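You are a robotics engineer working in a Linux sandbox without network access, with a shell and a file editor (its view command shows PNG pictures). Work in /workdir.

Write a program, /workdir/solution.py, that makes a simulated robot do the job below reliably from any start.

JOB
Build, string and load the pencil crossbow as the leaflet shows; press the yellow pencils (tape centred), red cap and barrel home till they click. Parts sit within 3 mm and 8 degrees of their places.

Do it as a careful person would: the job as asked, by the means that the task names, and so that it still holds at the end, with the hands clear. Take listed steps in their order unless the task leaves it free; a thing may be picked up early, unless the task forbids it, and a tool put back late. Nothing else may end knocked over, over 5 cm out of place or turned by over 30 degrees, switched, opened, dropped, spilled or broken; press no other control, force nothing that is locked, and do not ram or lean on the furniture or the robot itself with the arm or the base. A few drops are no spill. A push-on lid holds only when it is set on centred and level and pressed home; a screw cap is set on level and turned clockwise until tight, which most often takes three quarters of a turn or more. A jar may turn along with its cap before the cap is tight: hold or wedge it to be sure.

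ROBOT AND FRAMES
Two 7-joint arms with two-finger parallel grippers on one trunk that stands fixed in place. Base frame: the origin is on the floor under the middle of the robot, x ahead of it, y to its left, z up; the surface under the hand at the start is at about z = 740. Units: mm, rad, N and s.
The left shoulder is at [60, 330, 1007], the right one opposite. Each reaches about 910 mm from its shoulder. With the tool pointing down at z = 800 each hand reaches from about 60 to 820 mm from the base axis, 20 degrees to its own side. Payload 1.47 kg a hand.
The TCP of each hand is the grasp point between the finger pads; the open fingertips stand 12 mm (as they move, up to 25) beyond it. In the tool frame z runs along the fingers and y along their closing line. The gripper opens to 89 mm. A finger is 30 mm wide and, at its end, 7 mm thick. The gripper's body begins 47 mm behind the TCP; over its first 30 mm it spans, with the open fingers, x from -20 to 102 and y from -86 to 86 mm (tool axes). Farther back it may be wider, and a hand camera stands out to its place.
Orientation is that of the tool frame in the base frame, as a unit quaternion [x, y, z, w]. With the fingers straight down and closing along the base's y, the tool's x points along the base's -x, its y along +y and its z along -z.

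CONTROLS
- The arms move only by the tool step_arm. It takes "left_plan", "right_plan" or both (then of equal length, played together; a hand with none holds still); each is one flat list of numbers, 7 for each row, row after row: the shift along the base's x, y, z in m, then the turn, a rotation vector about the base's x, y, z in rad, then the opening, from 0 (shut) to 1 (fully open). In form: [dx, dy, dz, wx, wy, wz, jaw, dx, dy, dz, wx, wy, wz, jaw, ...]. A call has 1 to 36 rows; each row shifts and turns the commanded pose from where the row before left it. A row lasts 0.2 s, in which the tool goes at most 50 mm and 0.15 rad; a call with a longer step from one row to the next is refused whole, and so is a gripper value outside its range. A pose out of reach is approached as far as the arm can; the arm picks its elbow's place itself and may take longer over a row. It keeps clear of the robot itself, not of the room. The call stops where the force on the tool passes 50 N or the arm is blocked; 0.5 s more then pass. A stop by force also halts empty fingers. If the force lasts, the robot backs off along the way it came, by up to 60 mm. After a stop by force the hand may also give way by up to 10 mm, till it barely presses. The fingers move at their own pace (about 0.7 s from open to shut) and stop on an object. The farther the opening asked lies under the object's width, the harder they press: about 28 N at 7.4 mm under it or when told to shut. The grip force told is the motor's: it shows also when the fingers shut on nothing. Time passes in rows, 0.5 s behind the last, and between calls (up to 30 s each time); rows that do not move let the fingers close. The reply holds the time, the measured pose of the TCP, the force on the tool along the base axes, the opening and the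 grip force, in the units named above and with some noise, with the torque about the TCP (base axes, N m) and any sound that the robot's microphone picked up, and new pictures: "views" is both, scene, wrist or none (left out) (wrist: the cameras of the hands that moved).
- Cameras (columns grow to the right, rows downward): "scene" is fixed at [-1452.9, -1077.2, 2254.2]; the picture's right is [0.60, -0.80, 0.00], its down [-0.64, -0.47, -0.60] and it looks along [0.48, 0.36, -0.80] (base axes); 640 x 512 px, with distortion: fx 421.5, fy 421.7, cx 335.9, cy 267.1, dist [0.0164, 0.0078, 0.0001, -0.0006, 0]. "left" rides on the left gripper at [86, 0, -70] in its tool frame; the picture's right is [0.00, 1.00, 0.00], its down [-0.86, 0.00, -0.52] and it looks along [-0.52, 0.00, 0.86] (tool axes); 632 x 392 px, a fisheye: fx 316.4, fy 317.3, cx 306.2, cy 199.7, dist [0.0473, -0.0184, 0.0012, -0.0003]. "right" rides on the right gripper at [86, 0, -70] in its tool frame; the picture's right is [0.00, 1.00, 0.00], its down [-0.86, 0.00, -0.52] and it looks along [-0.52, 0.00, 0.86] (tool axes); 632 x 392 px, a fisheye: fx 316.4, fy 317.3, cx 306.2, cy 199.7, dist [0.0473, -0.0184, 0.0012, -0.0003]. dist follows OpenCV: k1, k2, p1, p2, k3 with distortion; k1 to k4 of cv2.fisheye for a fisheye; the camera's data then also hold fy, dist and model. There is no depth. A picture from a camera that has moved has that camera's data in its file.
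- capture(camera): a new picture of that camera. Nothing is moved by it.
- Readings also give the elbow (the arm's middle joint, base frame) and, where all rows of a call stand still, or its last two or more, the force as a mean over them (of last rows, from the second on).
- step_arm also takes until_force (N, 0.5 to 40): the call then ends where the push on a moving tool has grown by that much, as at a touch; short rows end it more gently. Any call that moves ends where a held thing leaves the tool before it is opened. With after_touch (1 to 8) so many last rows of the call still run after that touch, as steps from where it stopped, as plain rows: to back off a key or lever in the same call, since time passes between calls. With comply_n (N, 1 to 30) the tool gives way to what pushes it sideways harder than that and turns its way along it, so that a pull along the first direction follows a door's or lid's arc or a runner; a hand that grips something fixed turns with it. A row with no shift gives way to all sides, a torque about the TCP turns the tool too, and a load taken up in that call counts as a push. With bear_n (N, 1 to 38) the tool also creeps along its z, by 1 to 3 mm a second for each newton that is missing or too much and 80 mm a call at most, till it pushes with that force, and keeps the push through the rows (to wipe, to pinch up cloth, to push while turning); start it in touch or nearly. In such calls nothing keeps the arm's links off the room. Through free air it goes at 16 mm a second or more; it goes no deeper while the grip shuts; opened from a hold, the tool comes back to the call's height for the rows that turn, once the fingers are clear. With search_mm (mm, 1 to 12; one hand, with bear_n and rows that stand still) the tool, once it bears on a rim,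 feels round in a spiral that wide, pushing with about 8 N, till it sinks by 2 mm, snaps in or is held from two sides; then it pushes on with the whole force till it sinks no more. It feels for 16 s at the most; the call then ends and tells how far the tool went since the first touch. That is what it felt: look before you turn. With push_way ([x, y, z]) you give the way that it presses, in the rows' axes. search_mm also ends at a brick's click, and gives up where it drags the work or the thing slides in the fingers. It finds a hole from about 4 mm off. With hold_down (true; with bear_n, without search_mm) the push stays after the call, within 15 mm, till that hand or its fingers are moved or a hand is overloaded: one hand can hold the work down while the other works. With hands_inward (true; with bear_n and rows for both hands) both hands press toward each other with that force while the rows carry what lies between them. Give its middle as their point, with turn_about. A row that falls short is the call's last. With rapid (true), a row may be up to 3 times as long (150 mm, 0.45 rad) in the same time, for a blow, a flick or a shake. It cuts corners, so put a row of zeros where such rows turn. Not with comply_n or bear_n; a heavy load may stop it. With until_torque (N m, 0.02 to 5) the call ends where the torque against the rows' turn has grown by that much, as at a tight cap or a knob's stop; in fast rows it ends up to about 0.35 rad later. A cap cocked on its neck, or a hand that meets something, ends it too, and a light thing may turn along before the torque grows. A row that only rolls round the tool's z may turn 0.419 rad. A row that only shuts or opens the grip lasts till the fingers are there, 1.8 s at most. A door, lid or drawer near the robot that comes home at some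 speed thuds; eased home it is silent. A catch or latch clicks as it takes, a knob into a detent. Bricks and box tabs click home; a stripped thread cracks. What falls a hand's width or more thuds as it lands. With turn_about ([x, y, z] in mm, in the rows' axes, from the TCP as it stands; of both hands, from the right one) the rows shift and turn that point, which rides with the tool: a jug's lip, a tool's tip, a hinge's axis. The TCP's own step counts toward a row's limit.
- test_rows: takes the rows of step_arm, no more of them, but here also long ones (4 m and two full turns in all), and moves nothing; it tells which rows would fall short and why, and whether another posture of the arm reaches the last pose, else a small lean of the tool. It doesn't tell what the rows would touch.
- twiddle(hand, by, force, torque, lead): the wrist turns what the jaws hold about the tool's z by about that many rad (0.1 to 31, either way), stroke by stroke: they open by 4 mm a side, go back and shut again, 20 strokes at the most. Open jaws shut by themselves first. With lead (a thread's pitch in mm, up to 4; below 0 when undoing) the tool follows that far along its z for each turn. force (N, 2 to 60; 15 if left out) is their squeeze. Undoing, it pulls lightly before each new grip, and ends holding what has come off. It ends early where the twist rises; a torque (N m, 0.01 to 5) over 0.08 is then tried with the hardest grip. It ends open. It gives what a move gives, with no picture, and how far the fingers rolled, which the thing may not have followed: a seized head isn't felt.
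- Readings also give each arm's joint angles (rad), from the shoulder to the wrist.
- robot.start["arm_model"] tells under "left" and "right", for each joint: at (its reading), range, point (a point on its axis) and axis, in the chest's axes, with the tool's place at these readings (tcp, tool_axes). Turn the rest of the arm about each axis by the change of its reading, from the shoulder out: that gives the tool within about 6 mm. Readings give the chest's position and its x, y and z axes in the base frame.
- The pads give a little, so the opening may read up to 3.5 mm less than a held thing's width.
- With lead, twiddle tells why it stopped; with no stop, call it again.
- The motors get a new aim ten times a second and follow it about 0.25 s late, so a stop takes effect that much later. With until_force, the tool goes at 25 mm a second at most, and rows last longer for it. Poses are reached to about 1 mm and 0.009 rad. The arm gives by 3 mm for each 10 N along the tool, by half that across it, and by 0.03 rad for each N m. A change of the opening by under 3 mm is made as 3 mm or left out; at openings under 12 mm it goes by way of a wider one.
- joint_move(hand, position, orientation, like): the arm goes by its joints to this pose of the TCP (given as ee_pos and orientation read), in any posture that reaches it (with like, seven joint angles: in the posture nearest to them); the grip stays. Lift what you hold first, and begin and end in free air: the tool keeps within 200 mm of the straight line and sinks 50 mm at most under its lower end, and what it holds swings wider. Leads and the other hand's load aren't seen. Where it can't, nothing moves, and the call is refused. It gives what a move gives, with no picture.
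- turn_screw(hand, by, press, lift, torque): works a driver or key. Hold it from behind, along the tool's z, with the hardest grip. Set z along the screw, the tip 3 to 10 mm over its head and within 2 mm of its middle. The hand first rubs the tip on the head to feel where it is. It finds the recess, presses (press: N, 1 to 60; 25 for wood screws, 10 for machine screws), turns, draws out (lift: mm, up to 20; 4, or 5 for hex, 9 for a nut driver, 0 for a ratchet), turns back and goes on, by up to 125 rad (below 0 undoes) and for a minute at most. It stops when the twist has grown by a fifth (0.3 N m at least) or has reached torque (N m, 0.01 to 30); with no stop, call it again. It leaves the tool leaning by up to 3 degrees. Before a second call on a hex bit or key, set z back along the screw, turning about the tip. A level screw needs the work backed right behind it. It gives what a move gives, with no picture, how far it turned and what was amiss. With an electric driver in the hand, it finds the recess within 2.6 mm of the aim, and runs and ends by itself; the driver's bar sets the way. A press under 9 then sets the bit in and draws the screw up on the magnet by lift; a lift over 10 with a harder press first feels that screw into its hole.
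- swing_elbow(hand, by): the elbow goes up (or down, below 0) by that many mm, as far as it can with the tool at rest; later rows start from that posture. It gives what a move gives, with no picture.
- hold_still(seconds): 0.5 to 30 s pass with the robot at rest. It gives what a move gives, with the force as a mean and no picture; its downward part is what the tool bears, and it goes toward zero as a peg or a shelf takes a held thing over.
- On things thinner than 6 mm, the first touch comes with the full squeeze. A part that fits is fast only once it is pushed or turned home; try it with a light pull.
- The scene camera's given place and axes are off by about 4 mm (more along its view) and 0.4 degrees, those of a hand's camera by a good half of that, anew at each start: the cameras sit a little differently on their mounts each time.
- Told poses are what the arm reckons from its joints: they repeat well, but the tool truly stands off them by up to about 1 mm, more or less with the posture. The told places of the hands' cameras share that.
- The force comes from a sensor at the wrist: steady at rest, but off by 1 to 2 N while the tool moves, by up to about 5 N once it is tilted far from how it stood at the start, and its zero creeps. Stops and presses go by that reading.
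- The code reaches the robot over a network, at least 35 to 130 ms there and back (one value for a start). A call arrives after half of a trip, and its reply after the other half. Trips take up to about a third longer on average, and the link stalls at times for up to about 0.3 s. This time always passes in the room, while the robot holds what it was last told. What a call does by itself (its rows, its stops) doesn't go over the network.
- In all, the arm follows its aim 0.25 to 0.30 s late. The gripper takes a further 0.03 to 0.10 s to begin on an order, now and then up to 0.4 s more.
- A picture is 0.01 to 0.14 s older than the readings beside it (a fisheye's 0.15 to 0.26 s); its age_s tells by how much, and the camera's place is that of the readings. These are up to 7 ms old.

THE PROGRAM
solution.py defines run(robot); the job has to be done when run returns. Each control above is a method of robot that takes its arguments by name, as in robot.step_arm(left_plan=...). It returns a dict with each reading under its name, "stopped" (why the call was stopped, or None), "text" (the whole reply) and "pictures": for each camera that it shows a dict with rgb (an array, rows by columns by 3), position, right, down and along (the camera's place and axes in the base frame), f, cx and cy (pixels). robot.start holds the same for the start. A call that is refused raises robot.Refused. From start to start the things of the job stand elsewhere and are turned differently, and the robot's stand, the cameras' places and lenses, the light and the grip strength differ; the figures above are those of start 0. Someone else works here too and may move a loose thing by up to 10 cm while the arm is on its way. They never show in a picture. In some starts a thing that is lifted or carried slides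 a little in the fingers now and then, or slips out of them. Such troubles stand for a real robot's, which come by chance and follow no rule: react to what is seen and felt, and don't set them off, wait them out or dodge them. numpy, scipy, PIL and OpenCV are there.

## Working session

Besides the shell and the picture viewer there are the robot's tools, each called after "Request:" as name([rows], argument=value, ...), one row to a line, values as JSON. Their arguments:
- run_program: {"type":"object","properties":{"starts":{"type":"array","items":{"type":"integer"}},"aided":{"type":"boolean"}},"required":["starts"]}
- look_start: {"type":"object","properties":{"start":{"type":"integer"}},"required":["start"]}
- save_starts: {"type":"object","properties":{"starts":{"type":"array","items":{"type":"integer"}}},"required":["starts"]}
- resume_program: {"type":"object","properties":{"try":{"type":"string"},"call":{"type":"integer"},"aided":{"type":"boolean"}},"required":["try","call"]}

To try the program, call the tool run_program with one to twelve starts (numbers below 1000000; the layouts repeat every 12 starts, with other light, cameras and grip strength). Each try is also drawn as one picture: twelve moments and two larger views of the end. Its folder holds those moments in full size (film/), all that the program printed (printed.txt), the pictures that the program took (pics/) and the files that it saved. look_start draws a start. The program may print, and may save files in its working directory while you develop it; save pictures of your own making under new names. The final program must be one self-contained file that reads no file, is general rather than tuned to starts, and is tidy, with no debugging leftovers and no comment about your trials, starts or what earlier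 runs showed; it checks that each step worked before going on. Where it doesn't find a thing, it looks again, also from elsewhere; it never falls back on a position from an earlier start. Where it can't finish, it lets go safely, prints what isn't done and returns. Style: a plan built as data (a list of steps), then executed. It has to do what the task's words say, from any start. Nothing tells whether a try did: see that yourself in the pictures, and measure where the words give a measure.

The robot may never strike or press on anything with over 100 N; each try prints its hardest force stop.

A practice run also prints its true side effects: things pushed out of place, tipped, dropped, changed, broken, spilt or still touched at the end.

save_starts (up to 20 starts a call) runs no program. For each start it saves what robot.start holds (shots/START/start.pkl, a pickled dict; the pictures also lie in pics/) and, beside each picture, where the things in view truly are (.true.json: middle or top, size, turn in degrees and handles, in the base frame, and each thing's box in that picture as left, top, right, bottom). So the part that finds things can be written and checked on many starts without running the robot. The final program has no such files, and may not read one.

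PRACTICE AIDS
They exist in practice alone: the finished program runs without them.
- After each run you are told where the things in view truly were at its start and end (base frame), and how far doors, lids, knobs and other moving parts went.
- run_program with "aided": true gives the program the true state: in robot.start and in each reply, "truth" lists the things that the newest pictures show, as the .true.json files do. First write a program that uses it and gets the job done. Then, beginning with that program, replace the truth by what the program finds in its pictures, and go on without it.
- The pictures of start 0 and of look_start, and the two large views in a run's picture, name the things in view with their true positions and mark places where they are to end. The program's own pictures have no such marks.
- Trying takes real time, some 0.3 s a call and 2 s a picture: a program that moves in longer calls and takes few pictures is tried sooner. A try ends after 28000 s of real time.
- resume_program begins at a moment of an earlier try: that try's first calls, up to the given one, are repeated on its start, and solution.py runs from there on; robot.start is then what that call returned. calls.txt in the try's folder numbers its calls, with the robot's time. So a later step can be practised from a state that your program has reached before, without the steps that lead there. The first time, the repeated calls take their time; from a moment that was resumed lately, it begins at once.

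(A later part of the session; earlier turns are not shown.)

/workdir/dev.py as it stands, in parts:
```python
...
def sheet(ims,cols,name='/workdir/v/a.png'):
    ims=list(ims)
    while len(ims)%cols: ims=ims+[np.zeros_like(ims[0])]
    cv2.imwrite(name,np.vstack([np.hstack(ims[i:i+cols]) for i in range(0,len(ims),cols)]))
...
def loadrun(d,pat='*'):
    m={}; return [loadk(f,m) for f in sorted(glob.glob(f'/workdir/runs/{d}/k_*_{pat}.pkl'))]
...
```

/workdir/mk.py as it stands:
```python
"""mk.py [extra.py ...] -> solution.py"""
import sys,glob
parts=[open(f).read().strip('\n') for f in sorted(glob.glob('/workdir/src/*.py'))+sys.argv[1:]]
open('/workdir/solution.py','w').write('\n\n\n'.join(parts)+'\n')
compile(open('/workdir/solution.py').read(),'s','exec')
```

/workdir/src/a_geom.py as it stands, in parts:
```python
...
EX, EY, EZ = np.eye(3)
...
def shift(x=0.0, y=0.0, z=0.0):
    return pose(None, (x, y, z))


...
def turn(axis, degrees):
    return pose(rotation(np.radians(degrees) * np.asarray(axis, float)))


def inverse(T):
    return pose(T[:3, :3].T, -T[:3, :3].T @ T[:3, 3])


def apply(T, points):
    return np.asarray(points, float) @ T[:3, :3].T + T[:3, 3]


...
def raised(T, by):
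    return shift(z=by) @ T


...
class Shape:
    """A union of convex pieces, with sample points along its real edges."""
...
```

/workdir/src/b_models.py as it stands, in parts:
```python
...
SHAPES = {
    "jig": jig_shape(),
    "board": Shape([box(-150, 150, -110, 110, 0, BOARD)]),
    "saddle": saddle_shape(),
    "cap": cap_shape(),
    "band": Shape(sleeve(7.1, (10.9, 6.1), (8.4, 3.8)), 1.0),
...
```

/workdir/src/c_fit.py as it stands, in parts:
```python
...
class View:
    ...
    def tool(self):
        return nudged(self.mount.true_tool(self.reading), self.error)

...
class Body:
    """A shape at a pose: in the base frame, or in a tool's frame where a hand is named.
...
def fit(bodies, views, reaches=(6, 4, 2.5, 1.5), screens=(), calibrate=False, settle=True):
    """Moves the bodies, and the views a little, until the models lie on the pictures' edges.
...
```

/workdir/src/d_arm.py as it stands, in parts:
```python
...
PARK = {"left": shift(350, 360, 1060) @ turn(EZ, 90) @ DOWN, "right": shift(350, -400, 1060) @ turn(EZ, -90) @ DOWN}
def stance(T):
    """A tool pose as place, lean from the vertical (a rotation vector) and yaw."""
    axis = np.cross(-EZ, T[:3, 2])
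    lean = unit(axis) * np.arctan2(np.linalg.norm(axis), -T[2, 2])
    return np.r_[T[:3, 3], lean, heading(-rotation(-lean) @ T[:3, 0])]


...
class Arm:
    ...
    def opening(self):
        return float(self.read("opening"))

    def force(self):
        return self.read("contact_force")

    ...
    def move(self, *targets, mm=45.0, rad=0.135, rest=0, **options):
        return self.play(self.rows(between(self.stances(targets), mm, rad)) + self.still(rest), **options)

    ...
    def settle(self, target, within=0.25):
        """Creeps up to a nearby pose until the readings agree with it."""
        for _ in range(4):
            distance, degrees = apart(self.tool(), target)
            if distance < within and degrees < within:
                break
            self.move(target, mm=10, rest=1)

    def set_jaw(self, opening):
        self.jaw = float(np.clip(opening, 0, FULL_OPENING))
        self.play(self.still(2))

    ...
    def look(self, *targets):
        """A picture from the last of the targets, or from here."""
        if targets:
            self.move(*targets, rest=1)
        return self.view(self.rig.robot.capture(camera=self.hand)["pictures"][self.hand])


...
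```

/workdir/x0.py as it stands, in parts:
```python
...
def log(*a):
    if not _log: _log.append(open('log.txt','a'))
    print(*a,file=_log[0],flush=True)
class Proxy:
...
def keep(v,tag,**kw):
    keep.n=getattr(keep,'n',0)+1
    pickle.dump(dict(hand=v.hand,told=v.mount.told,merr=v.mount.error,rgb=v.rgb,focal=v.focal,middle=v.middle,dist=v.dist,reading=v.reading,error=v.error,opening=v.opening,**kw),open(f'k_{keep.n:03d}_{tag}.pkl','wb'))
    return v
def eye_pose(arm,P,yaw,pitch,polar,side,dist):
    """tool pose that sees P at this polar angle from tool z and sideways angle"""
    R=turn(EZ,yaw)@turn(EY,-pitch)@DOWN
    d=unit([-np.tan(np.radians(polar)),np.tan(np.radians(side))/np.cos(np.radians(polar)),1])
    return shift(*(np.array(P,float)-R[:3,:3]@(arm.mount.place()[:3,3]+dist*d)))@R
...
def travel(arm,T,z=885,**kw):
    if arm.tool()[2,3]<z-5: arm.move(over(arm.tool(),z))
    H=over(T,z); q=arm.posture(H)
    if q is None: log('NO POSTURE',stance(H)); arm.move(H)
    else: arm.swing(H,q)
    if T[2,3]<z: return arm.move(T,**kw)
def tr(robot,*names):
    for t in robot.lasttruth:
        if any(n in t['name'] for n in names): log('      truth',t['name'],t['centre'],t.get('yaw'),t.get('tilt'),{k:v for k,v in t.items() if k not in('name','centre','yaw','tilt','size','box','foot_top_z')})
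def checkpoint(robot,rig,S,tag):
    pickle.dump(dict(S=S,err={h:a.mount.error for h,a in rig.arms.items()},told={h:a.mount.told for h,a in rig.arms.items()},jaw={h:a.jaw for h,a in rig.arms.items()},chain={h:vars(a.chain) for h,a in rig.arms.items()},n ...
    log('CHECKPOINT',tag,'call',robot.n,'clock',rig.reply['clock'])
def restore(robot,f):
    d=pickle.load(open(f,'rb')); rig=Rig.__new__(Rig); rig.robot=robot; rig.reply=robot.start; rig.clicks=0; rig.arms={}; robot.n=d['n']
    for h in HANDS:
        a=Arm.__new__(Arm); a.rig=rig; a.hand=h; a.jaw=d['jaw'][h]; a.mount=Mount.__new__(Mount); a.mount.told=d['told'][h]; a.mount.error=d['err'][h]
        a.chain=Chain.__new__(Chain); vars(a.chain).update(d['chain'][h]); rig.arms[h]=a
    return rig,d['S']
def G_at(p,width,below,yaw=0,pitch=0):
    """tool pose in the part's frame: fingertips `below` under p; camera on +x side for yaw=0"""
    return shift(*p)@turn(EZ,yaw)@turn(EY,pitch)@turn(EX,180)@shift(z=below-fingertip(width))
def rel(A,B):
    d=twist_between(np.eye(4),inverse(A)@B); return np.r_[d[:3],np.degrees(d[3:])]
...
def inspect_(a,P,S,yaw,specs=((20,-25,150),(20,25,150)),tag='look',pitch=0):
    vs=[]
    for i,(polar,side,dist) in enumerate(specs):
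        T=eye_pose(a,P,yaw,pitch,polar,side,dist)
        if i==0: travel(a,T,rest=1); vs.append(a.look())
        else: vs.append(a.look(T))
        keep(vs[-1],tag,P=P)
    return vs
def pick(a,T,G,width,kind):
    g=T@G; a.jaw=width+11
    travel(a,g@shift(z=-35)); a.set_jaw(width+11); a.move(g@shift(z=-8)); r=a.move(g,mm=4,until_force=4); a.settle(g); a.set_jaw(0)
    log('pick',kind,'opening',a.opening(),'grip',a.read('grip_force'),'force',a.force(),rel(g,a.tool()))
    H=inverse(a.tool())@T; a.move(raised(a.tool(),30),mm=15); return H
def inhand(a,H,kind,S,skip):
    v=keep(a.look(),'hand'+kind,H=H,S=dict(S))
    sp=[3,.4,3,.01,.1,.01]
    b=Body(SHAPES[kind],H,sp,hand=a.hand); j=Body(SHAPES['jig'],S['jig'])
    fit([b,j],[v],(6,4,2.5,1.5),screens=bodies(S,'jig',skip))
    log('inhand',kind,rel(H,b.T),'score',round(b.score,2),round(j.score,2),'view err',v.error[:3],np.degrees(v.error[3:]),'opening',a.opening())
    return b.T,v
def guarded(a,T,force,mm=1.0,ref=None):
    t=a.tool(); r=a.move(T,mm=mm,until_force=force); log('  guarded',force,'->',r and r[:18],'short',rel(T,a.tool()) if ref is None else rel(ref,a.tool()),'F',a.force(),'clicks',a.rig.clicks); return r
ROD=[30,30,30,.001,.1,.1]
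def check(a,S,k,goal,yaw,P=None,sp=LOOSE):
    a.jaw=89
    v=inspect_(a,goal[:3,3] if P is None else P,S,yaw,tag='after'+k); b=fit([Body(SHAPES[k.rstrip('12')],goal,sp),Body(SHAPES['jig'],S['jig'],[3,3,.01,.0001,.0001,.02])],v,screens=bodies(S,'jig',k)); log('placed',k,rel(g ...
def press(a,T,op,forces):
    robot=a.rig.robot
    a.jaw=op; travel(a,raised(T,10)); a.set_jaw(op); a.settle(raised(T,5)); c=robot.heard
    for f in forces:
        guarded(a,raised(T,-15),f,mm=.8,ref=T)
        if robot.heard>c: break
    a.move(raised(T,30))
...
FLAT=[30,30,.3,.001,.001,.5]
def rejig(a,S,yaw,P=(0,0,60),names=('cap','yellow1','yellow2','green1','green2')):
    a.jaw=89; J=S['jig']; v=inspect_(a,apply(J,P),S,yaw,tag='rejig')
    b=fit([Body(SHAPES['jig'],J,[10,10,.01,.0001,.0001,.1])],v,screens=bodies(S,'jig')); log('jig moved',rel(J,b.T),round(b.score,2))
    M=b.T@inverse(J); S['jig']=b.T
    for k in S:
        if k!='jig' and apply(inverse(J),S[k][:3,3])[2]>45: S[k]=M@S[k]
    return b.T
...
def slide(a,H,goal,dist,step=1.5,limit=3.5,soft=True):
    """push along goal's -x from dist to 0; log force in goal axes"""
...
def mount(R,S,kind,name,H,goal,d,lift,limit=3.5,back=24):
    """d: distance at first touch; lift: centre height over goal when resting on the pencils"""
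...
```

View /workdir/v/a.png

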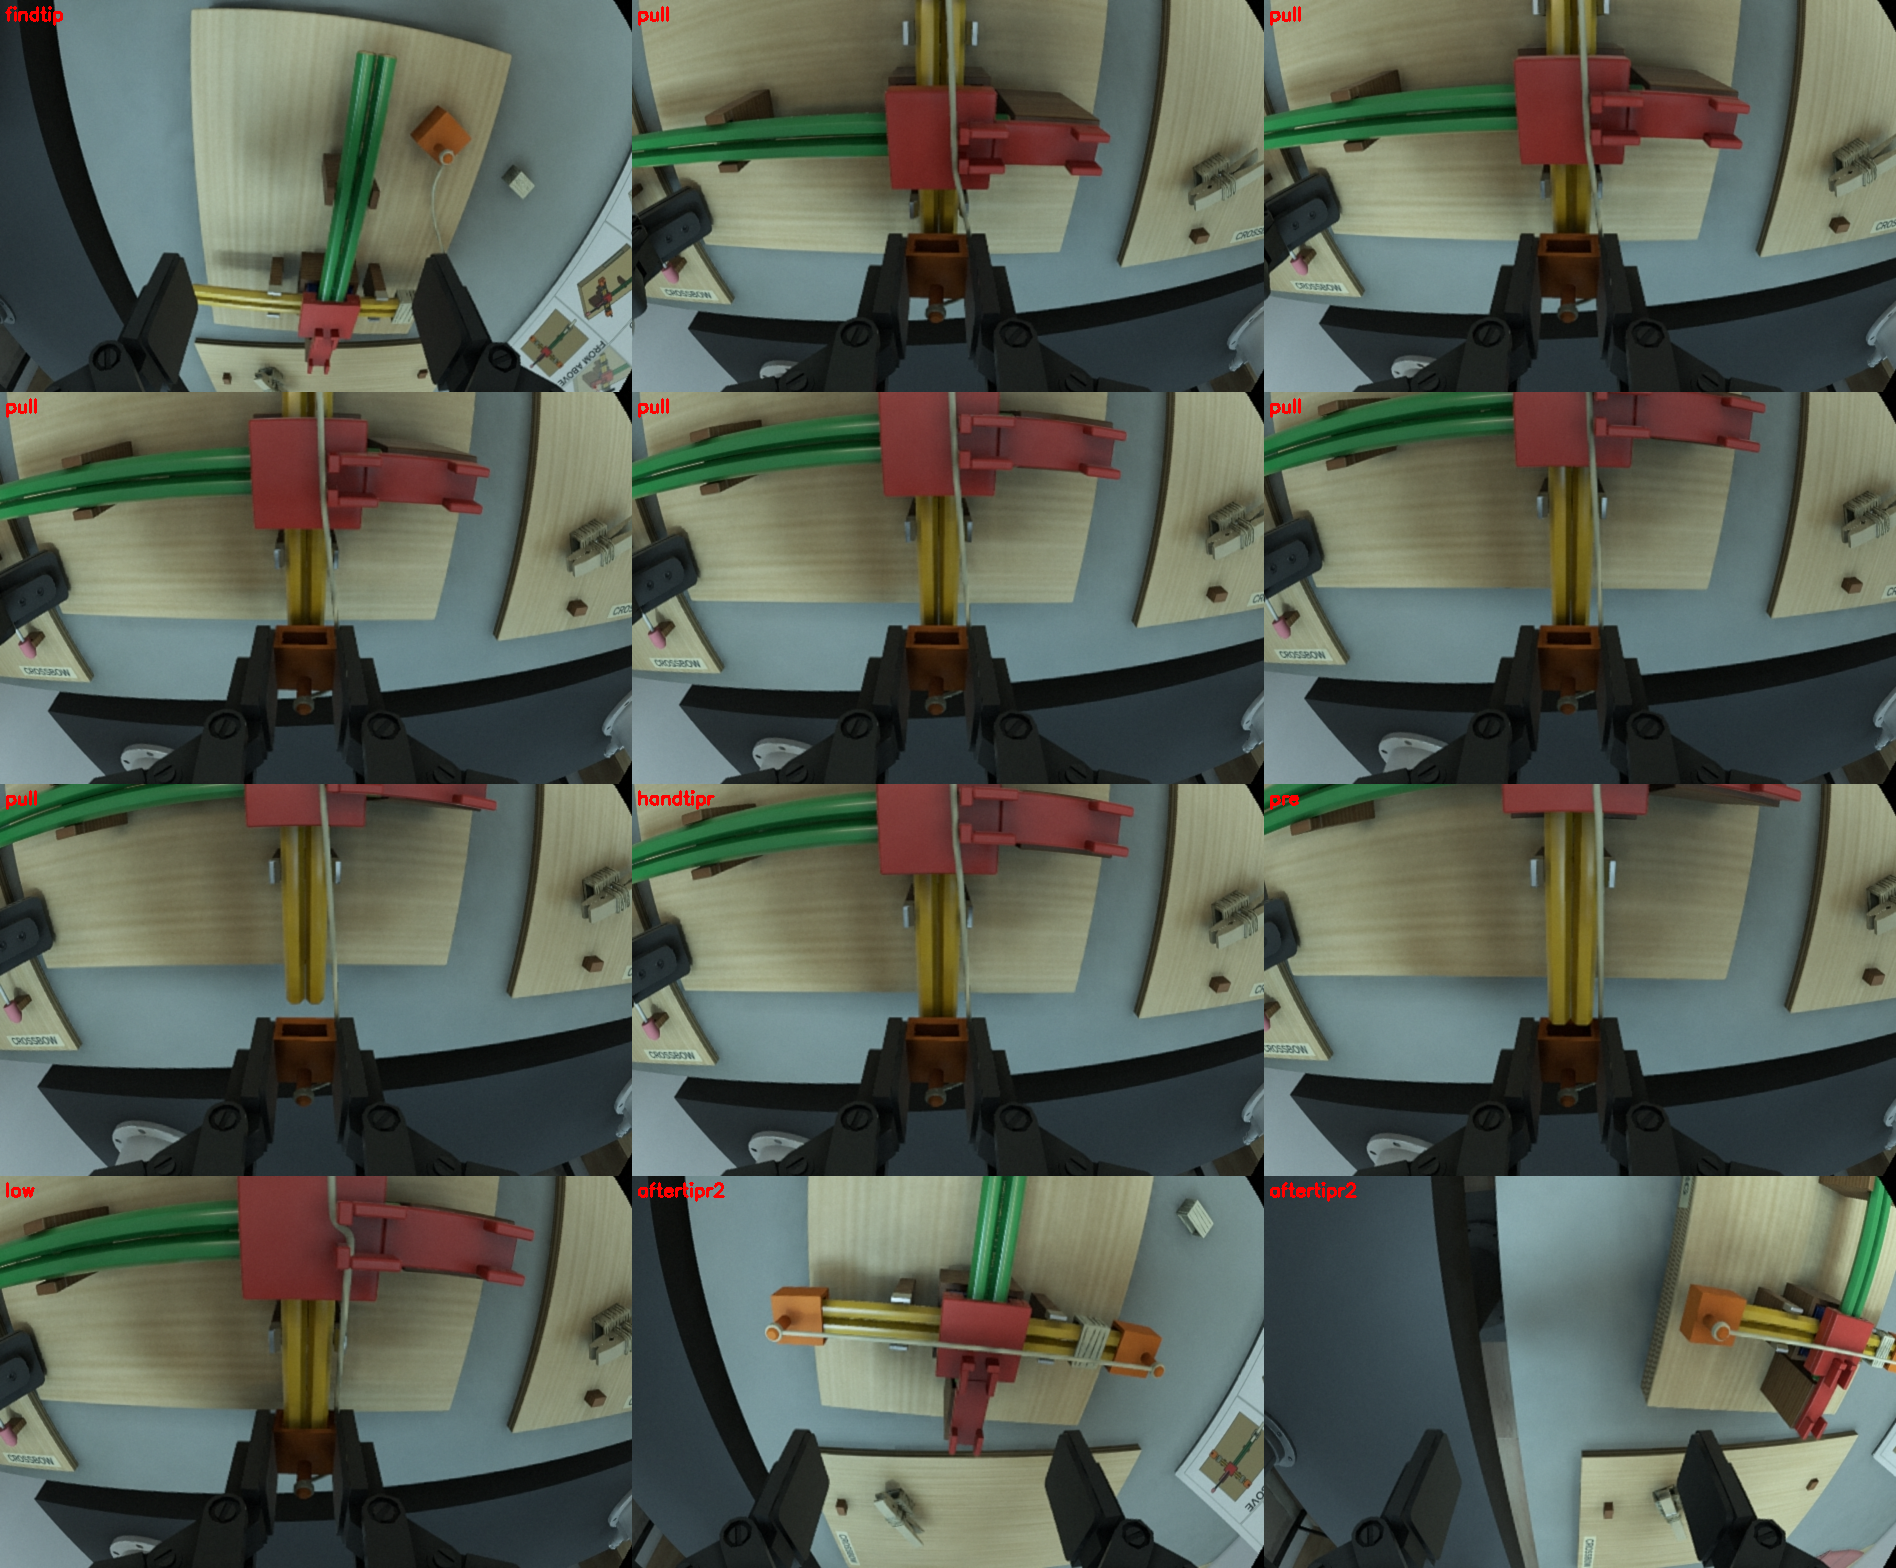

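```bash
cd /workdir && cat > x1.py <<'EOF'
def run(robot):
    t0=time.time()
    robot=Proxy(robot); rig,S=restore(robot,'/workdir/runs/017_start0/cp_tip2.pkl'); L,R=rig.arms['left'],rig.arms['right']
    SHAPES['tipr']=Shape([apply(turn(EZ,180),p) for p in SHAPES['tip'].pieces],1.2)
    J=rejig(R,S,-90); R.move(raised(R.tool(),50)); travel(R,PARK['right'])
    L.jaw=89; v=inspect_(L,[390,376,765],S,180,((20,-25,170),(20,25,170)),tag='rack')
    bs=[Body(SHAPES['barrel'],shift(446,378,765)@turn(EZ,2),[5,5,1,.001,.02,.05]),Body(SHAPES['dart'],shift(320,375,766)@turn(EZ,182)@shift(31.5),[5,5,1,.001,.02,.05])]
    fit(bs,v); log([(b.T[:3],b.score) for b in bs])
    H=pick(L,bs[0].T,G_at((0,0,0),8,3,yaw=0),8,'barrel')
    goal=J@shift(50,0,75.3)@turn(EZ,180)
    travel(L,raised(goal@inverse(H),20),rest=1); inhand(L,H,'barrel',S,'barrel')
    T=goal@inverse(H); L.settle(raised(T,12)); guarded(L,raised(T,2),2,ref=T); keep(L.look(),'low'); L.set_jaw(14); L.move(raised(T,40)); S['barrel']=goal
    check(L,S,'barrel',goal,180,sp=ROD); tr(robot,'barrel')
    press(L,J@G_at((32,0,79.3),0,0,yaw=90),0,(6,10,15,20,25,30))
    J=rejig(L,S,180,P=(50,0,70)); check(L,S,'barrel',J@shift(49,0,75.3),180,sp=ROD); tr(robot,'barrel')
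    checkpoint(robot,rig,dict(S,dart=bs[1].T),'barrel')
    keep(L.look(eye_pose(L,apply(J,(89,0,75)),-95,0,0,0,125)),'bore')
    H=pick(L,bs[1].T,G_at((-19,0,0),3,4,yaw=180),3,'dart')
    goal=S['barrel']@shift(40); log(rel(J,goal))
    goal=J@shift(*rel(J,goal)[:3])
    top=raised(goal@shift(75),3.95+1.45)
    travel(L,raised(top@inverse(H),8),rest=1); inhand(L,H,'dart',S,'dart')
    L.settle(raised(top@inverse(H),2.5)); guarded(L,raised(top@inverse(H),-4),1,mm=.4,ref=top@inverse(H)); p=rel(top,L.tool()@H); log('touch',p); H=H@shift(z=-p[2])
    L.move(raised(L.tool(),3)); pre=goal@shift(83)
    L.move(raised(pre@inverse(H),8),mm=8); L.move(pre@inverse(H),mm=8); L.settle(pre@inverse(H),.15); keep(L.look(),'pre',H=H,S=dict(S))
    slide(L,H,goal@shift(39),44)
    keep(L.look(),'low'); L.set_jaw(14); L.move(raised(L.tool(),40)); check(L,S,'dart',goal@shift(39),180,sp=ROD); tr(robot,'dart')
    H=pick0(L,S['dart'],G_at((17,0,0),12,5,yaw=180),12)
    slide(L,H,goal@shift(-2),60); L.set_jaw(20); L.move(raised(L.tool(),40)); check(L,S,'dart',goal,180,sp=ROD); tr(robot,'dart')
    L.move(raised(L.tool(),50)); travel(L,PARK['left'])
    checkpoint(robot,rig,S,'dart')
    R.jaw=89; v=inspect_(R,[334,-55,760],S,0,((20,-25,190),(20,25,190)),tag='findpeg')
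    bs=[fit([Body(SHAPES['peg'],shift(334,-55,755.2)@turn(EZ,116+a)@shift(8),FLAT)],v,(8,6,4,3,2)) for a in (0,180)]; log([b.score for b in bs])
    B=max(bs,key=lambda b:b.score).T; log(B)
    SHAPES['pegr']=Shape([apply(turn(EZ,180),p) for p in SHAPES['peg'].pieces],1.2); B=B@turn(EZ,180)
    H=pick(R,B,G_at((0,0,0),21.8,4,yaw=0),21.8,'peg')
    goal=J@shift(-141.5,0,63.8)@turn(EZ,180)
    travel(R,raised(goal@inverse(H),40))
    mount(R,S,'pegr','pegr',H,goal,12.25+9.6,6.2+3.46,back=4,limit=3.5)
    check(R,S,'pegr',goal,-130); tr(robot,'peg','stock','jig')
    checkpoint(robot,rig,S,'peg')
    log('real',time.time()-t0,'sim',rig.reply['clock'],'calls',robot.n)
def pick0(a,T,G,width):
    g=T@G; a.jaw=width+11
    travel(a,g@shift(z=-35)); a.set_jaw(width+11); a.move(g@shift(z=-8)); a.settle(g); a.set_jaw(0); log('regrip',a.opening(),a.force()); return inverse(a.tool())@T
EOF
python mk.py x0.py x1.py
```

```text
(no output)
```

Request:
resume_program(try="017_start0", call=582, aided=true)

```text
start 0: the program crashed; ended at 946 s after 171 calls; force stops 0; side effects: xb trigger is still touched; picture: runs/018_start0/film.png
truly, at the start (base frame, mm): crossbow jig middle [391.0, 184.0, 774.0], turned -94.0 degrees; stock pencil middle [384.0, 457.0, 765.0], turned 2.0 degrees; stock pencil middle [385.0, 417.0, 765.0], turned 2.0 degrees; cross saddle middle [350.0, -267.0, 750.0], turned -61.0 degrees; wound band middle [530.0, 202.0, 746.0], turned -32.0 degrees; wound band middle [405.0, -88.0, 755.0], turned -90.0 degrees; banded clothes peg middle [334.0, -55.0, 763.0], turned 116.0 degrees; string tip middle [333.0, 24.0, 751.0], turned 16.0 degrees; string tip middle [350.0, -7.0, 763.0], turned 101.0 degrees; eraser-tipped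 dart middle [320.0, 375.0, 766.0], turned -178.0 degrees; taped pencil middle [382.0, 537.0, 765.0], turned -88.0 degrees; taped pencil middle [383.0, 497.0, 765.0], turned -88.0 degrees; cross cap middle [551.0, -160.0, 754.0], turned 111.0 degrees; short barrel middle [446.0, 378.0, 765.0], turned 2.0 degrees; clip board middle [400.0, -103.0, 750.0], turned -90.0 degrees; bowstring middle [327.0, 5.0, 753.0]
truly, at the end (base frame, mm): crossbow jig middle [387.0, 181.0, 774.0], turned -95.0 degrees; stock pencil middle [385.0, 200.0, 804.0], turned 84.0 degrees; stock pencil middle [393.0, 199.0, 804.0], turned 84.0 degrees; cross saddle middle [383.0, 136.0, 798.0], turned -95.0 degrees; wound band middle [530.0, 202.0, 746.0], turned -32.0 degrees; wound band middle [436.0, 131.0, 796.0], turned -95.0 degrees; banded clothes peg middle [334.0, -54.0, 873.0], turned 116.0 degrees; string tip middle [305.0, 143.0, 804.0], turned -95.0 degrees; string tip middle [462.0, 129.0, 804.0], turned 85.0 degrees; eraser-tipped dart middle [376.0, 60.0, 814.0], turned -95.0 degrees; taped pencil middle [384.0, 140.0, 797.0], turned -95.0 degrees; taped pencil middle [383.0, 132.0, 797.0], turned -95.0 degrees; cross cap middle [381.0, 118.0, 810.0], turned -95.0 degrees; short barrel middle [379.0, 88.0, 815.0], turned 85.0 degrees; clip board middle [400.0, -103.0, 750.0], turned -90.0 degrees; bowstring middle [383.0, 136.0, 816.0]
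Traceback (most recent call last):
  File "solution.py", line 874, in run
    travel(R,raised(goal@inverse(H),40))
    ~~~~~~^^^^^^^^^^^^^^^^^^^^^^^^^^^^^^
  File "solution.py", line 743, in travel
    else: arm.swing(H,q)
          ~~~~~~~~~^^^^^
  File "solution.py", line 667, in swing
    self.rig.take(self.rig.robot.joint_move(
                  ~~~~~~~~~~~~~~~~~~~~~~~~~^
  File "solution.py", line 720, in g
    s.n+=1; rep=f(**kw); s.note(rep); s.heard+=bool(rep.get('heard'))
                ~^^^^^^
Refused: it found no way there; nothing moved
```

```bash
cd /workdir; cat runs/018_start0/log.txt; python -c "
from dev import *
colour_map=lambda v,c:None
vs=[v for v in loadrun('018_start0') if not v.tag.startswith('rejig')]
ims=[cv2.putText(np.ascontiguousarray(v.rgb[:,:,::-1]),v.tag,(5,20),0,.6,(0,0,255),2) for v in vs if v.tag in('rack','low','bore','pre','handdart','afterdart','afterpegr')]
sheet(ims[:15],3)
"
```

```text
jig moved [-0.36  0.48 -0.    0.    0.   -0.05] 0.71
[(array([[  1.  ,  -0.03,   0.  , 447.42],
       [  0.03,   1.  ,   0.  , 377.44],
       [ -0.  ,  -0.  ,   1.  , 765.08]]), np.float64(0.9243391117597015)), (array([[ -1.  ,   0.03,  -0.  , 289.68],
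       [ -0.03,  -1.  ,  -0.  , 373.85],
       [ -0.  ,  -0.  ,   1.  , 766.25]]), np.float64(0.7934597370598789))]
pick barrel opening 8.4 grip 27.8 force [ 0.  -0.3  0. ] [ 0.78 -0.02  0.12 -0.23  0.02  0.14]
inhand barrel [-1.06 -0.34 -1.07  0.    1.12 -0.16] score 0.59 0.76 view err [0.04 0.03 0.57] [-0.03  0.01  0.01] opening 8.4
  guarded 2 -> stopped in row 8 ( short [ 0.51  0.06 -6.64 -0.01  0.03  0.  ] F [ 0.1 -0.5  0.5] clicks 0
placed barrel [-0.75  0.88  0.13  0.    0.27 -0.55] 0.79
      truth short barrel [378.0, 86.0, 815.0] 84.0 18 {}
  guarded 6 -> stopped in row 11  short [-0.1  -0.26 -0.34  0.29 -0.24 -0.18] F [ 0.  -0.3  0.8] clicks 0
  guarded 10 -> stopped in row 8 ( short [ 0.32 -0.09 -0.34  0.29 -0.24 -0.18] F [0.1 0.  0.7] clicks 0
  guarded 15 -> stopped in row 10  short [ 0.41 -0.2  -0.34 -0.14  0.35 -0.18] F [0. 0. 1.] clicks 0
   # 637 807.6 {'heard': 'snap'}
  guarded 20 -> stopped in row 13  short [ 0.56 -0.72 -0.14 -0.17 -0.22  0.28] F [-1.1  1.6  3.1] clicks 0
jig moved [ 0.65  0.3  -0.    0.    0.    0.07] 0.75
placed barrel [0.38 0.14 0.71 0.   0.01 0.24] 0.76
      truth short barrel [379.0, 87.0, 815.0] 85.0 18 {}
CHECKPOINT barrel call 650 clock 818.1
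pick dart opening 3.0 grip 25.6 force [-0.2 -0.2 -0.1] [-0.23  0.41 -0.44 -0.12  0.21  0.03]
[89.38  0.31 76.01  0.    0.01  0.24]
inhand dart [-0.55  0.26  0.53  0.    2.33 -0.23] score 0.71 0.83 view err [ 0.21 -0.67  0.31] [-0.03 -0.01  0.01] opening 3.0
  guarded 1 -> stopped in row 9 ( short [-0.25  0.42 -0.02  0.13 -0.09  0.18] F [-0.1 -0.8  0.8] clicks 0
touch [ 0.28  0.31  0.05 -0.13 -0.09 -0.18]
   slide [43.77  0.59 -0.23  0.27  0.01 -0.11] F [0. 0. 0.]
   slide [42.27  0.45 -0.23  0.27  0.01 -0.11] F [ 0.11 -0.09  0.  ]
   slide [40.56  0.49 -0.43  0.27  0.01 -0.11] F [-0.02  0.2  -0.2 ]
   slide [39.33  0.78 -0.13  0.27  0.01 -0.11] F [ 0.11 -0.09 -0.3 ]
   slide [37.55  0.51 -0.13  0.27  0.01 -0.11] F [ 0.1   0.01 -0.1 ]
   slide [35.59 -0.08 -0.24  0.27  0.01 -0.11] F [ 0.1   0.01 -0.1 ]
   slide [34.05  0.28 -0.44  0.27  0.01 -0.11] F [ 0.11 -0.09 -0.1 ]
   slide [32.78 -0.04 -0.54  0.27  0.01 -0.11] F [0.09 0.11 0.  ]
   slide [32.01 -0.41 -0.34  0.27  0.01 -0.11] F [ 0.2   0.02 -0.1 ]
   slide [30.42 -0.56 -0.24  0.27  0.01 -0.11] F [-0.09 -0.11 -0.1 ]
   slide [29.18 -0.28 -0.14  0.27  0.01 -0.11] F [-0.01  0.1  -0.2 ]
   slide [24.05 -0.16 -0.54  0.27  0.01 -0.11] F [ 0.1   0.01 -0.3 ]
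   slide [19.94 -0.24 -0.55  0.27  0.01 -0.11] F [ 0.   0.  -0.4]
   slide [15.62 -0.25 -0.55  0.27  0.01 -0.11] F [ 0.29  0.13 -0.1 ]
   slide [10.58 -0.02 -0.45  0.27  0.01 -0.11] F [ 0.1   0.01 -0.2 ]
   slide [ 6.07 -0.14 -0.46  0.27  0.01 -0.11] F [ 0.19  0.12 -0.3 ]
   slide [ 1.38 -0.49 -0.46  0.27  0.01 -0.11] F [-0.09 -0.11 -0.3 ]
   slide [-0.19  0.23 -0.37  0.44  0.02 -0.11] F [-0.2  -0.02 -0.3 ]
placed dart [ 0.72  0.08 -1.85 -0.01 -3.09  2.46] 0.22
      truth eraser-tipped dart [375.0, 38.0, 813.0] -95.0 5 {}
regrip 12.2 [ 0.1 -0.8  0. ]
   slide [41.72  0.08 -1.85 -0.01 -3.09  2.46] F [0. 0. 0.]
   slide [36.88 -0.38 -1.57 -0.09 -3.18  2.38] F [ 1.41 -0.07  0.  ]
   slide [33.35 -0.31 -1.48 -0.09 -3.18  2.38] F [2.28 0.32 0.3 ]
   slide [29.04 -0.32 -1.18 -0.09 -3.18  2.38] F [2.8  0.16 0.5 ]
   slide [24.25 -0.39 -0.61 -0.   -3.25  2.22] F [2.09 0.2  1.  ]
   slide [20.38 -0.58 -1.03 -0.08 -3.34  2.22] F [3.59 0.24 1.2 ]
placed dart [ 0.47 -1.07 -0.98  0.   -1.53 -0.97] 0.29
      truth eraser-tipped dart [376.0, 60.0, 814.0] -95.0 15 {}
CHECKPOINT dart call 734 clock 922.5
[np.float64(0.5958935570083053), np.float64(0.3948975207194731)]
[[ -0.44  -0.9   -0.   330.33]
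 [  0.9   -0.44   0.   -47.28]
 [ -0.    -0.     1.   755.32]
 [  0.     0.     0.     1.  ]]
pick peg opening 21.7 grip 27.8 force [-0.5  0.9 -0.4] [0.04 0.39 0.52 0.06 0.09 0.01]
```

View /workdir/v/a.png

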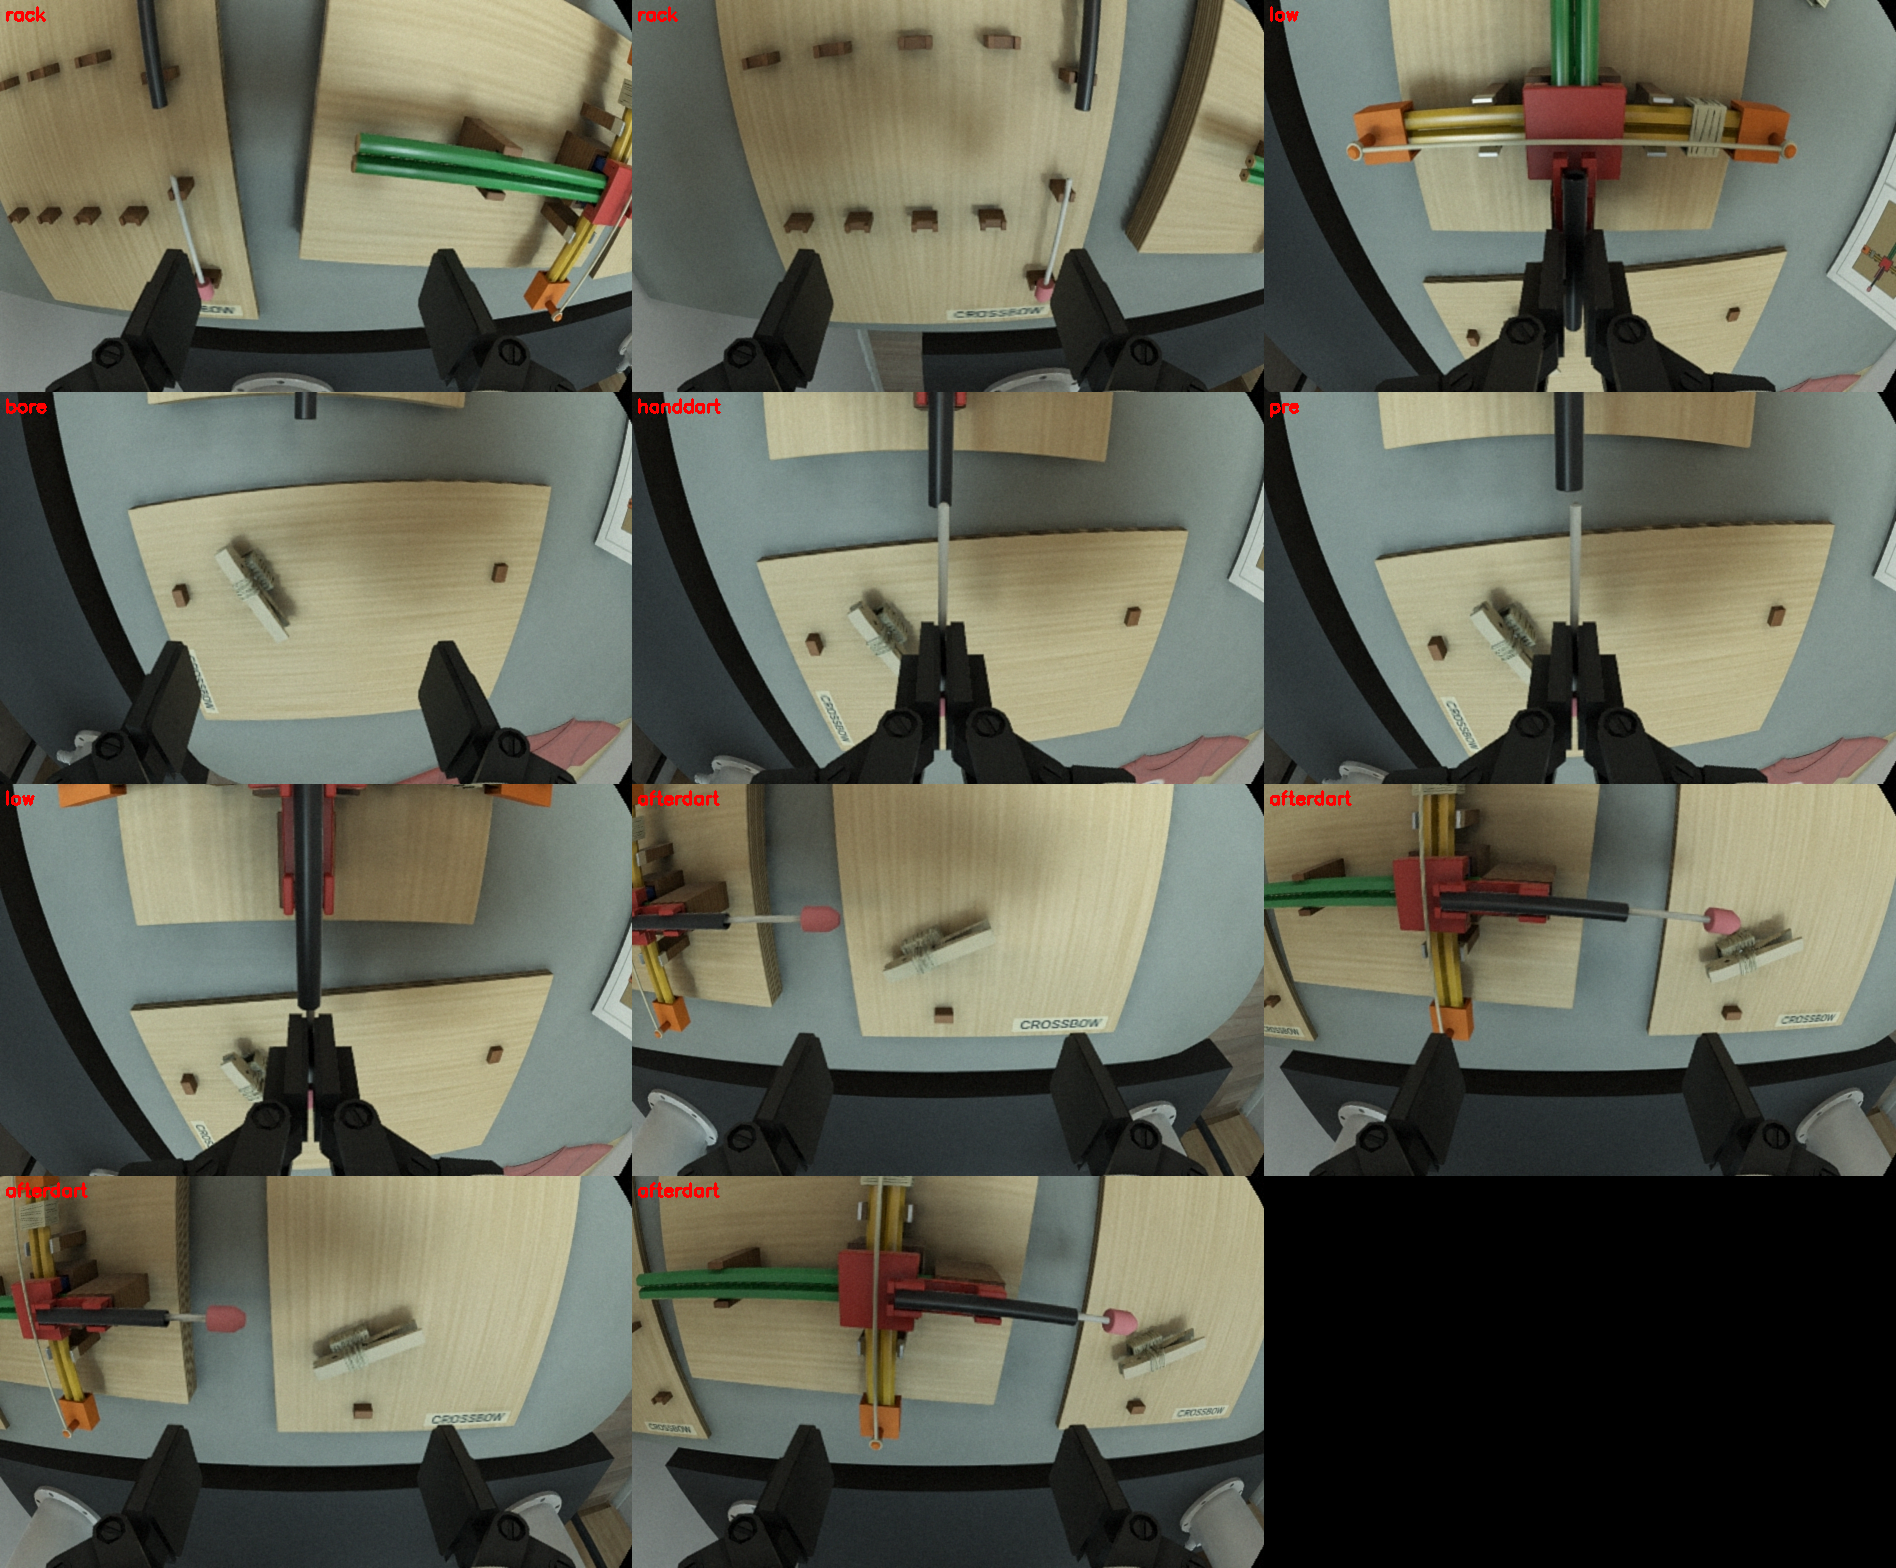

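```bash
cd /workdir && cat m2.py | head -70; python -c "
from dev import *
vs=loadrun('008_start5','survey')+loadrun('008_start5','start')
for v in vs: print(v.hand,v.tag,stance(v.reading))
sheet([np.ascontiguousarray(v.rgb[:,:,::-1]) for v in vs],3)
"
```

```text
from m1 import *
def tube(x0,x1,w,h,iw,ih,c,c0=None):
    c0=c if c0 is None else c0
    def wall(a,ia,b): return np.array([[x,s*b,z] for x,z in [(x0,a),(x1,a),(x1,ia+c),(x1-c,ia),(x0+c0,ia),(x0,ia+c0)] for s in(-1,1)])
    return mirrored([wall(h,ih,w)],2)+mirrored([wall(w,iw,h)[:,[0,2,1]]],1)
def band(l=7,w=11,h=6,iw=8.6,ih=3.9,c=1): return tube(-l,l,w,h,iw,ih,c)
def saddle(w=14,t=4.5,pi=9,h=20): return [box(-w,w,-w,w,0,t)]+mirrored(mirrored([box(pi,w,pi,w,t,h)],0),1)
def cap(w=17,wy=17,t=9,x1=55,ay=7.5,az=5.5,c0=9,c1=21,d0=43,ci=4.2,co=7,cz=16,s0=6,si=3,sk=14.5,se=9,sx=14.5):
    return [box(-w,w,-wy,wy,az,t),box(w,x1,-ay,ay,az,t)]+mirrored([box(-w,w,sk,wy,0,az),box(c0,c1,ci,co,t,cz),box(d0,x1,ci,co,t,cz),box(s0,c0,si,co,t,cz)]+mirrored([box(sx,w,se,sk,0,az)],0),1)
def tip(x0=-11.5,x1=11.5,w=11.5,h=6.6,iw=8.6,ih=3.9,c=1,xe=-8.5,px=-5.7,pr=2.7,pt=22,rr=4,r0=18.7,r1=20.7):
    U=turn(EY,-90)
    return tube(x0,x1,w,h,iw,ih,c,0.01)+[box(x0,xe,-iw,iw,-ih,ih),apply(shift(px)@U,rod([(h,pr),(pt,pr)])),apply(shift(px)@U,rod([(r0,rr),(r1,rr)]))]
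def prism(xz,y): return np.array([[x,s*y,z] for x,z in xz for s in (-1,1)],float)
def peg(l=12,w=11,h=6,iw=8.6,ih=3.9,c=1,x0=-44,x1=28,y=4.7,zm=13.7,zt=20.5,ze=18.5,xs=16,zj=18,zj2=16,xj=24,xp=-6,wl=6,wy=6,wt=22,wx=0,zt2=20.5):
    up=prism([(x0,zt2),(xp,zt),(xs,zt),(x1,zj),(x1,zj2),(xj,zm),(xp,zm),(x0,ze)],y); lo=up*[1,1,-1]+[0,0,2*zm]
    return tube(-l,l,w,h,iw,ih,c)+[up,lo,box(wx-wl,wx+wl,-wy,wy,h,wt)]
def held(tag,fn,G,op):
    out=[]
    for v in Vs(f'runs/007_start0/v_{tag}_*',0):
        p,R=v.raw['other']; tool=M['right'].true_tool(pose(R,p))
        f=Body(dev.fingers(op),tool,[1.5]*3+[.01]*3); b=Body(Shape(fn(),1),tool@G,[3]*3+[.1]*3)
        b.screens=[f]; out.append((b,[v]))
    return out
def joint(gs,G):
    for b,vs in gs: fit([b,b.screens[0]],vs,(8,6,4,3,2),settle=False)
if __name__=='__main__':
    ims=[]
    # band
    b=Body(Shape(band(),1),shift(405,-88,755),LOOSE); vs=Vs('runs/005_start0/v_band*'); fit([b],vs); print(b.T[:3,3],b.score)
    gs=held('band',band,inverse(shift(405,-88,780)@DOWN)@shift(405,-88,754.5),21.5); joint(gs,None)
    fitdims(band,defaults(band),list(defaults(band)),[(b,vs)]+gs)
    ims+=[crop(g[1][0],g[0].T[:3,3],18,390,[g[0]]+g[0].screens) for g in gs[1:]]+[crop(vs[1],b.T[:3,3],18,390,[b])]
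    b=Body(Shape(peg(),1),shift(334,-55,755)@turn(EZ,116)@shift(8),LOOSE); vs=Vs('runs/005_start0/v_peg*'); fit([b],vs); print(b.T[:3,3],b.score)
    gs=held('peg',peg,inverse(shift(*(np.array([334,-55,782])+turn(EZ,116)[:3,:3]@[8,0,0]))@turn(EZ,-64)@DOWN)@b.T,21.7); joint(gs,None)
    fitdims(peg,defaults(peg),list(defaults(peg)),[(b,vs)]+gs,reaches=(4,3,2,1.5))
    ims+=[crop(g[1][0],g[0].T[:3,3],36,390,[g[0]]+g[0].screens) for g in gs[::2]]+[crop(vs[i],[334,-55,763],40,390,[b]) for i in (1,3)]
    best=[]
    vs=Vs('runs/005_start0/v_cap*')
    for a in (-15,0,15):
      for c in (-15,0,15):
        b=Body(Shape(cap(),1),shift(551,-160,754)@turn(EZ,111)@turn(EY,a)@turn(EX,c)@shift(-19,0,-8),LOOSE); fit([b],vs,(12,10,8,6,4,3,2),settle=False); best.append(b)
    b=max(best,key=lambda b:b.score); print(b.T,b.score)
    gs=held('cap',cap,inverse(shift(558,-178,776)@turn(EZ,-69)@DOWN)@b.T,27.7)
    g2=[]
    for g in gs:
        best=[]
        for k in range(12):
            c=Body(g[0].shape,g[0].T@nudged(np.eye(4),np.random.randn(6)*[2,2,2,.1,.1,.1]),LOOSE); c.screens=g[0].screens; fit([c],g[1],(12,8,6,4,3,2),screens=c.screens,settle=False); best.append(c)
        g2.append((max(best,key=lambda b:b.score),g[1])); print(g2[-1][0].score)
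    gs=g2
    fitdims(cap,defaults(cap),list(defaults(cap)),[(b,vs)]+gs,reaches=(4,3,2,1.5))
    ims+=[crop(g[1][0],g[0].T[:3,3],36,390,[g[0]]+g[0].screens) for g in gs[1::2]]+[crop(vs[i],[551,-160,754],40,390,[b]) for i in (1,2)]
    b=Body(Shape(saddle(),1),shift(350,-267,740)@turn(EZ,-61),LOOSE); vs=Vs('runs/005_start0/v_saddle*'); fit([b],vs); print(b.T[:3,3],b.score)
    fitdims(saddle,defaults(saddle),list(defaults(saddle)),[(b,vs)]); ims+=[crop(vs[1],[350,-267,750],26,390,[b])]
    b=Body(Shape(tip(),1),shift(350,-7,755.5)@turn(EZ,191),LOOSE); vs=Vs('runs/005_start0/v_tip*')[:4]; fit([b],vs); print(b.T[:3,3],b.score)
    b2=Body(b.shape,shift(333,24,751.5)@turn(EZ,106)@turn(EY,-90)@shift(0,0,-8),LOOSE)
    best=[]
    for k in range(4):
        c=Body(b.shape,shift(333,24,751.5)@turn(EZ,16+90*k)@turn(EY,-90)@shift(0,0,-8),LOOSE); fit([c],vs,(10,8,6,4,3,2),settle=False); best.append(c)
    b2=max(best,key=lambda b:b.score); print(b2.T,b2.score)
    fitdims(tip,defaults(tip),[k for k in defaults(tip) if k!='x0'],[(b,vs),(b2,vs)]); ims+=[crop(vs[i],[342,8,757],34,390,[b,b2]) for i in (0,1,3)]
    sheet(ims,4)
left survey [329.3  450.2  989.8   -0.     0.     0.    -0.01]
left survey [329.6  149.3  989.5   -0.     0.     0.    -0.05]
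left survey [ 560.5   130.9  1044.9    -0.     -0.      0.     -0.05]
left survey [ 559.9   430.1  1045.6     0.     -0.      0.     -0.05]
right survey [ 330.3  -341.1   989.3    -0.     -0.      0.     -0.01]
right survey [329.   -80.   990.4   -0.     0.     0.     0.06]
right survey [ 560.4  -100.2  1044.7    -0.      0.      0.      0.19]
right survey [ 559.1  -339.8  1044.7    -0.      0.      0.      0.16]
left start [436.1 154.8 999.8  -0.   -0.    0.    0. ]
right start [ 446.  -233.3 1090.6    0.     0.    -0.    -0. ]
```

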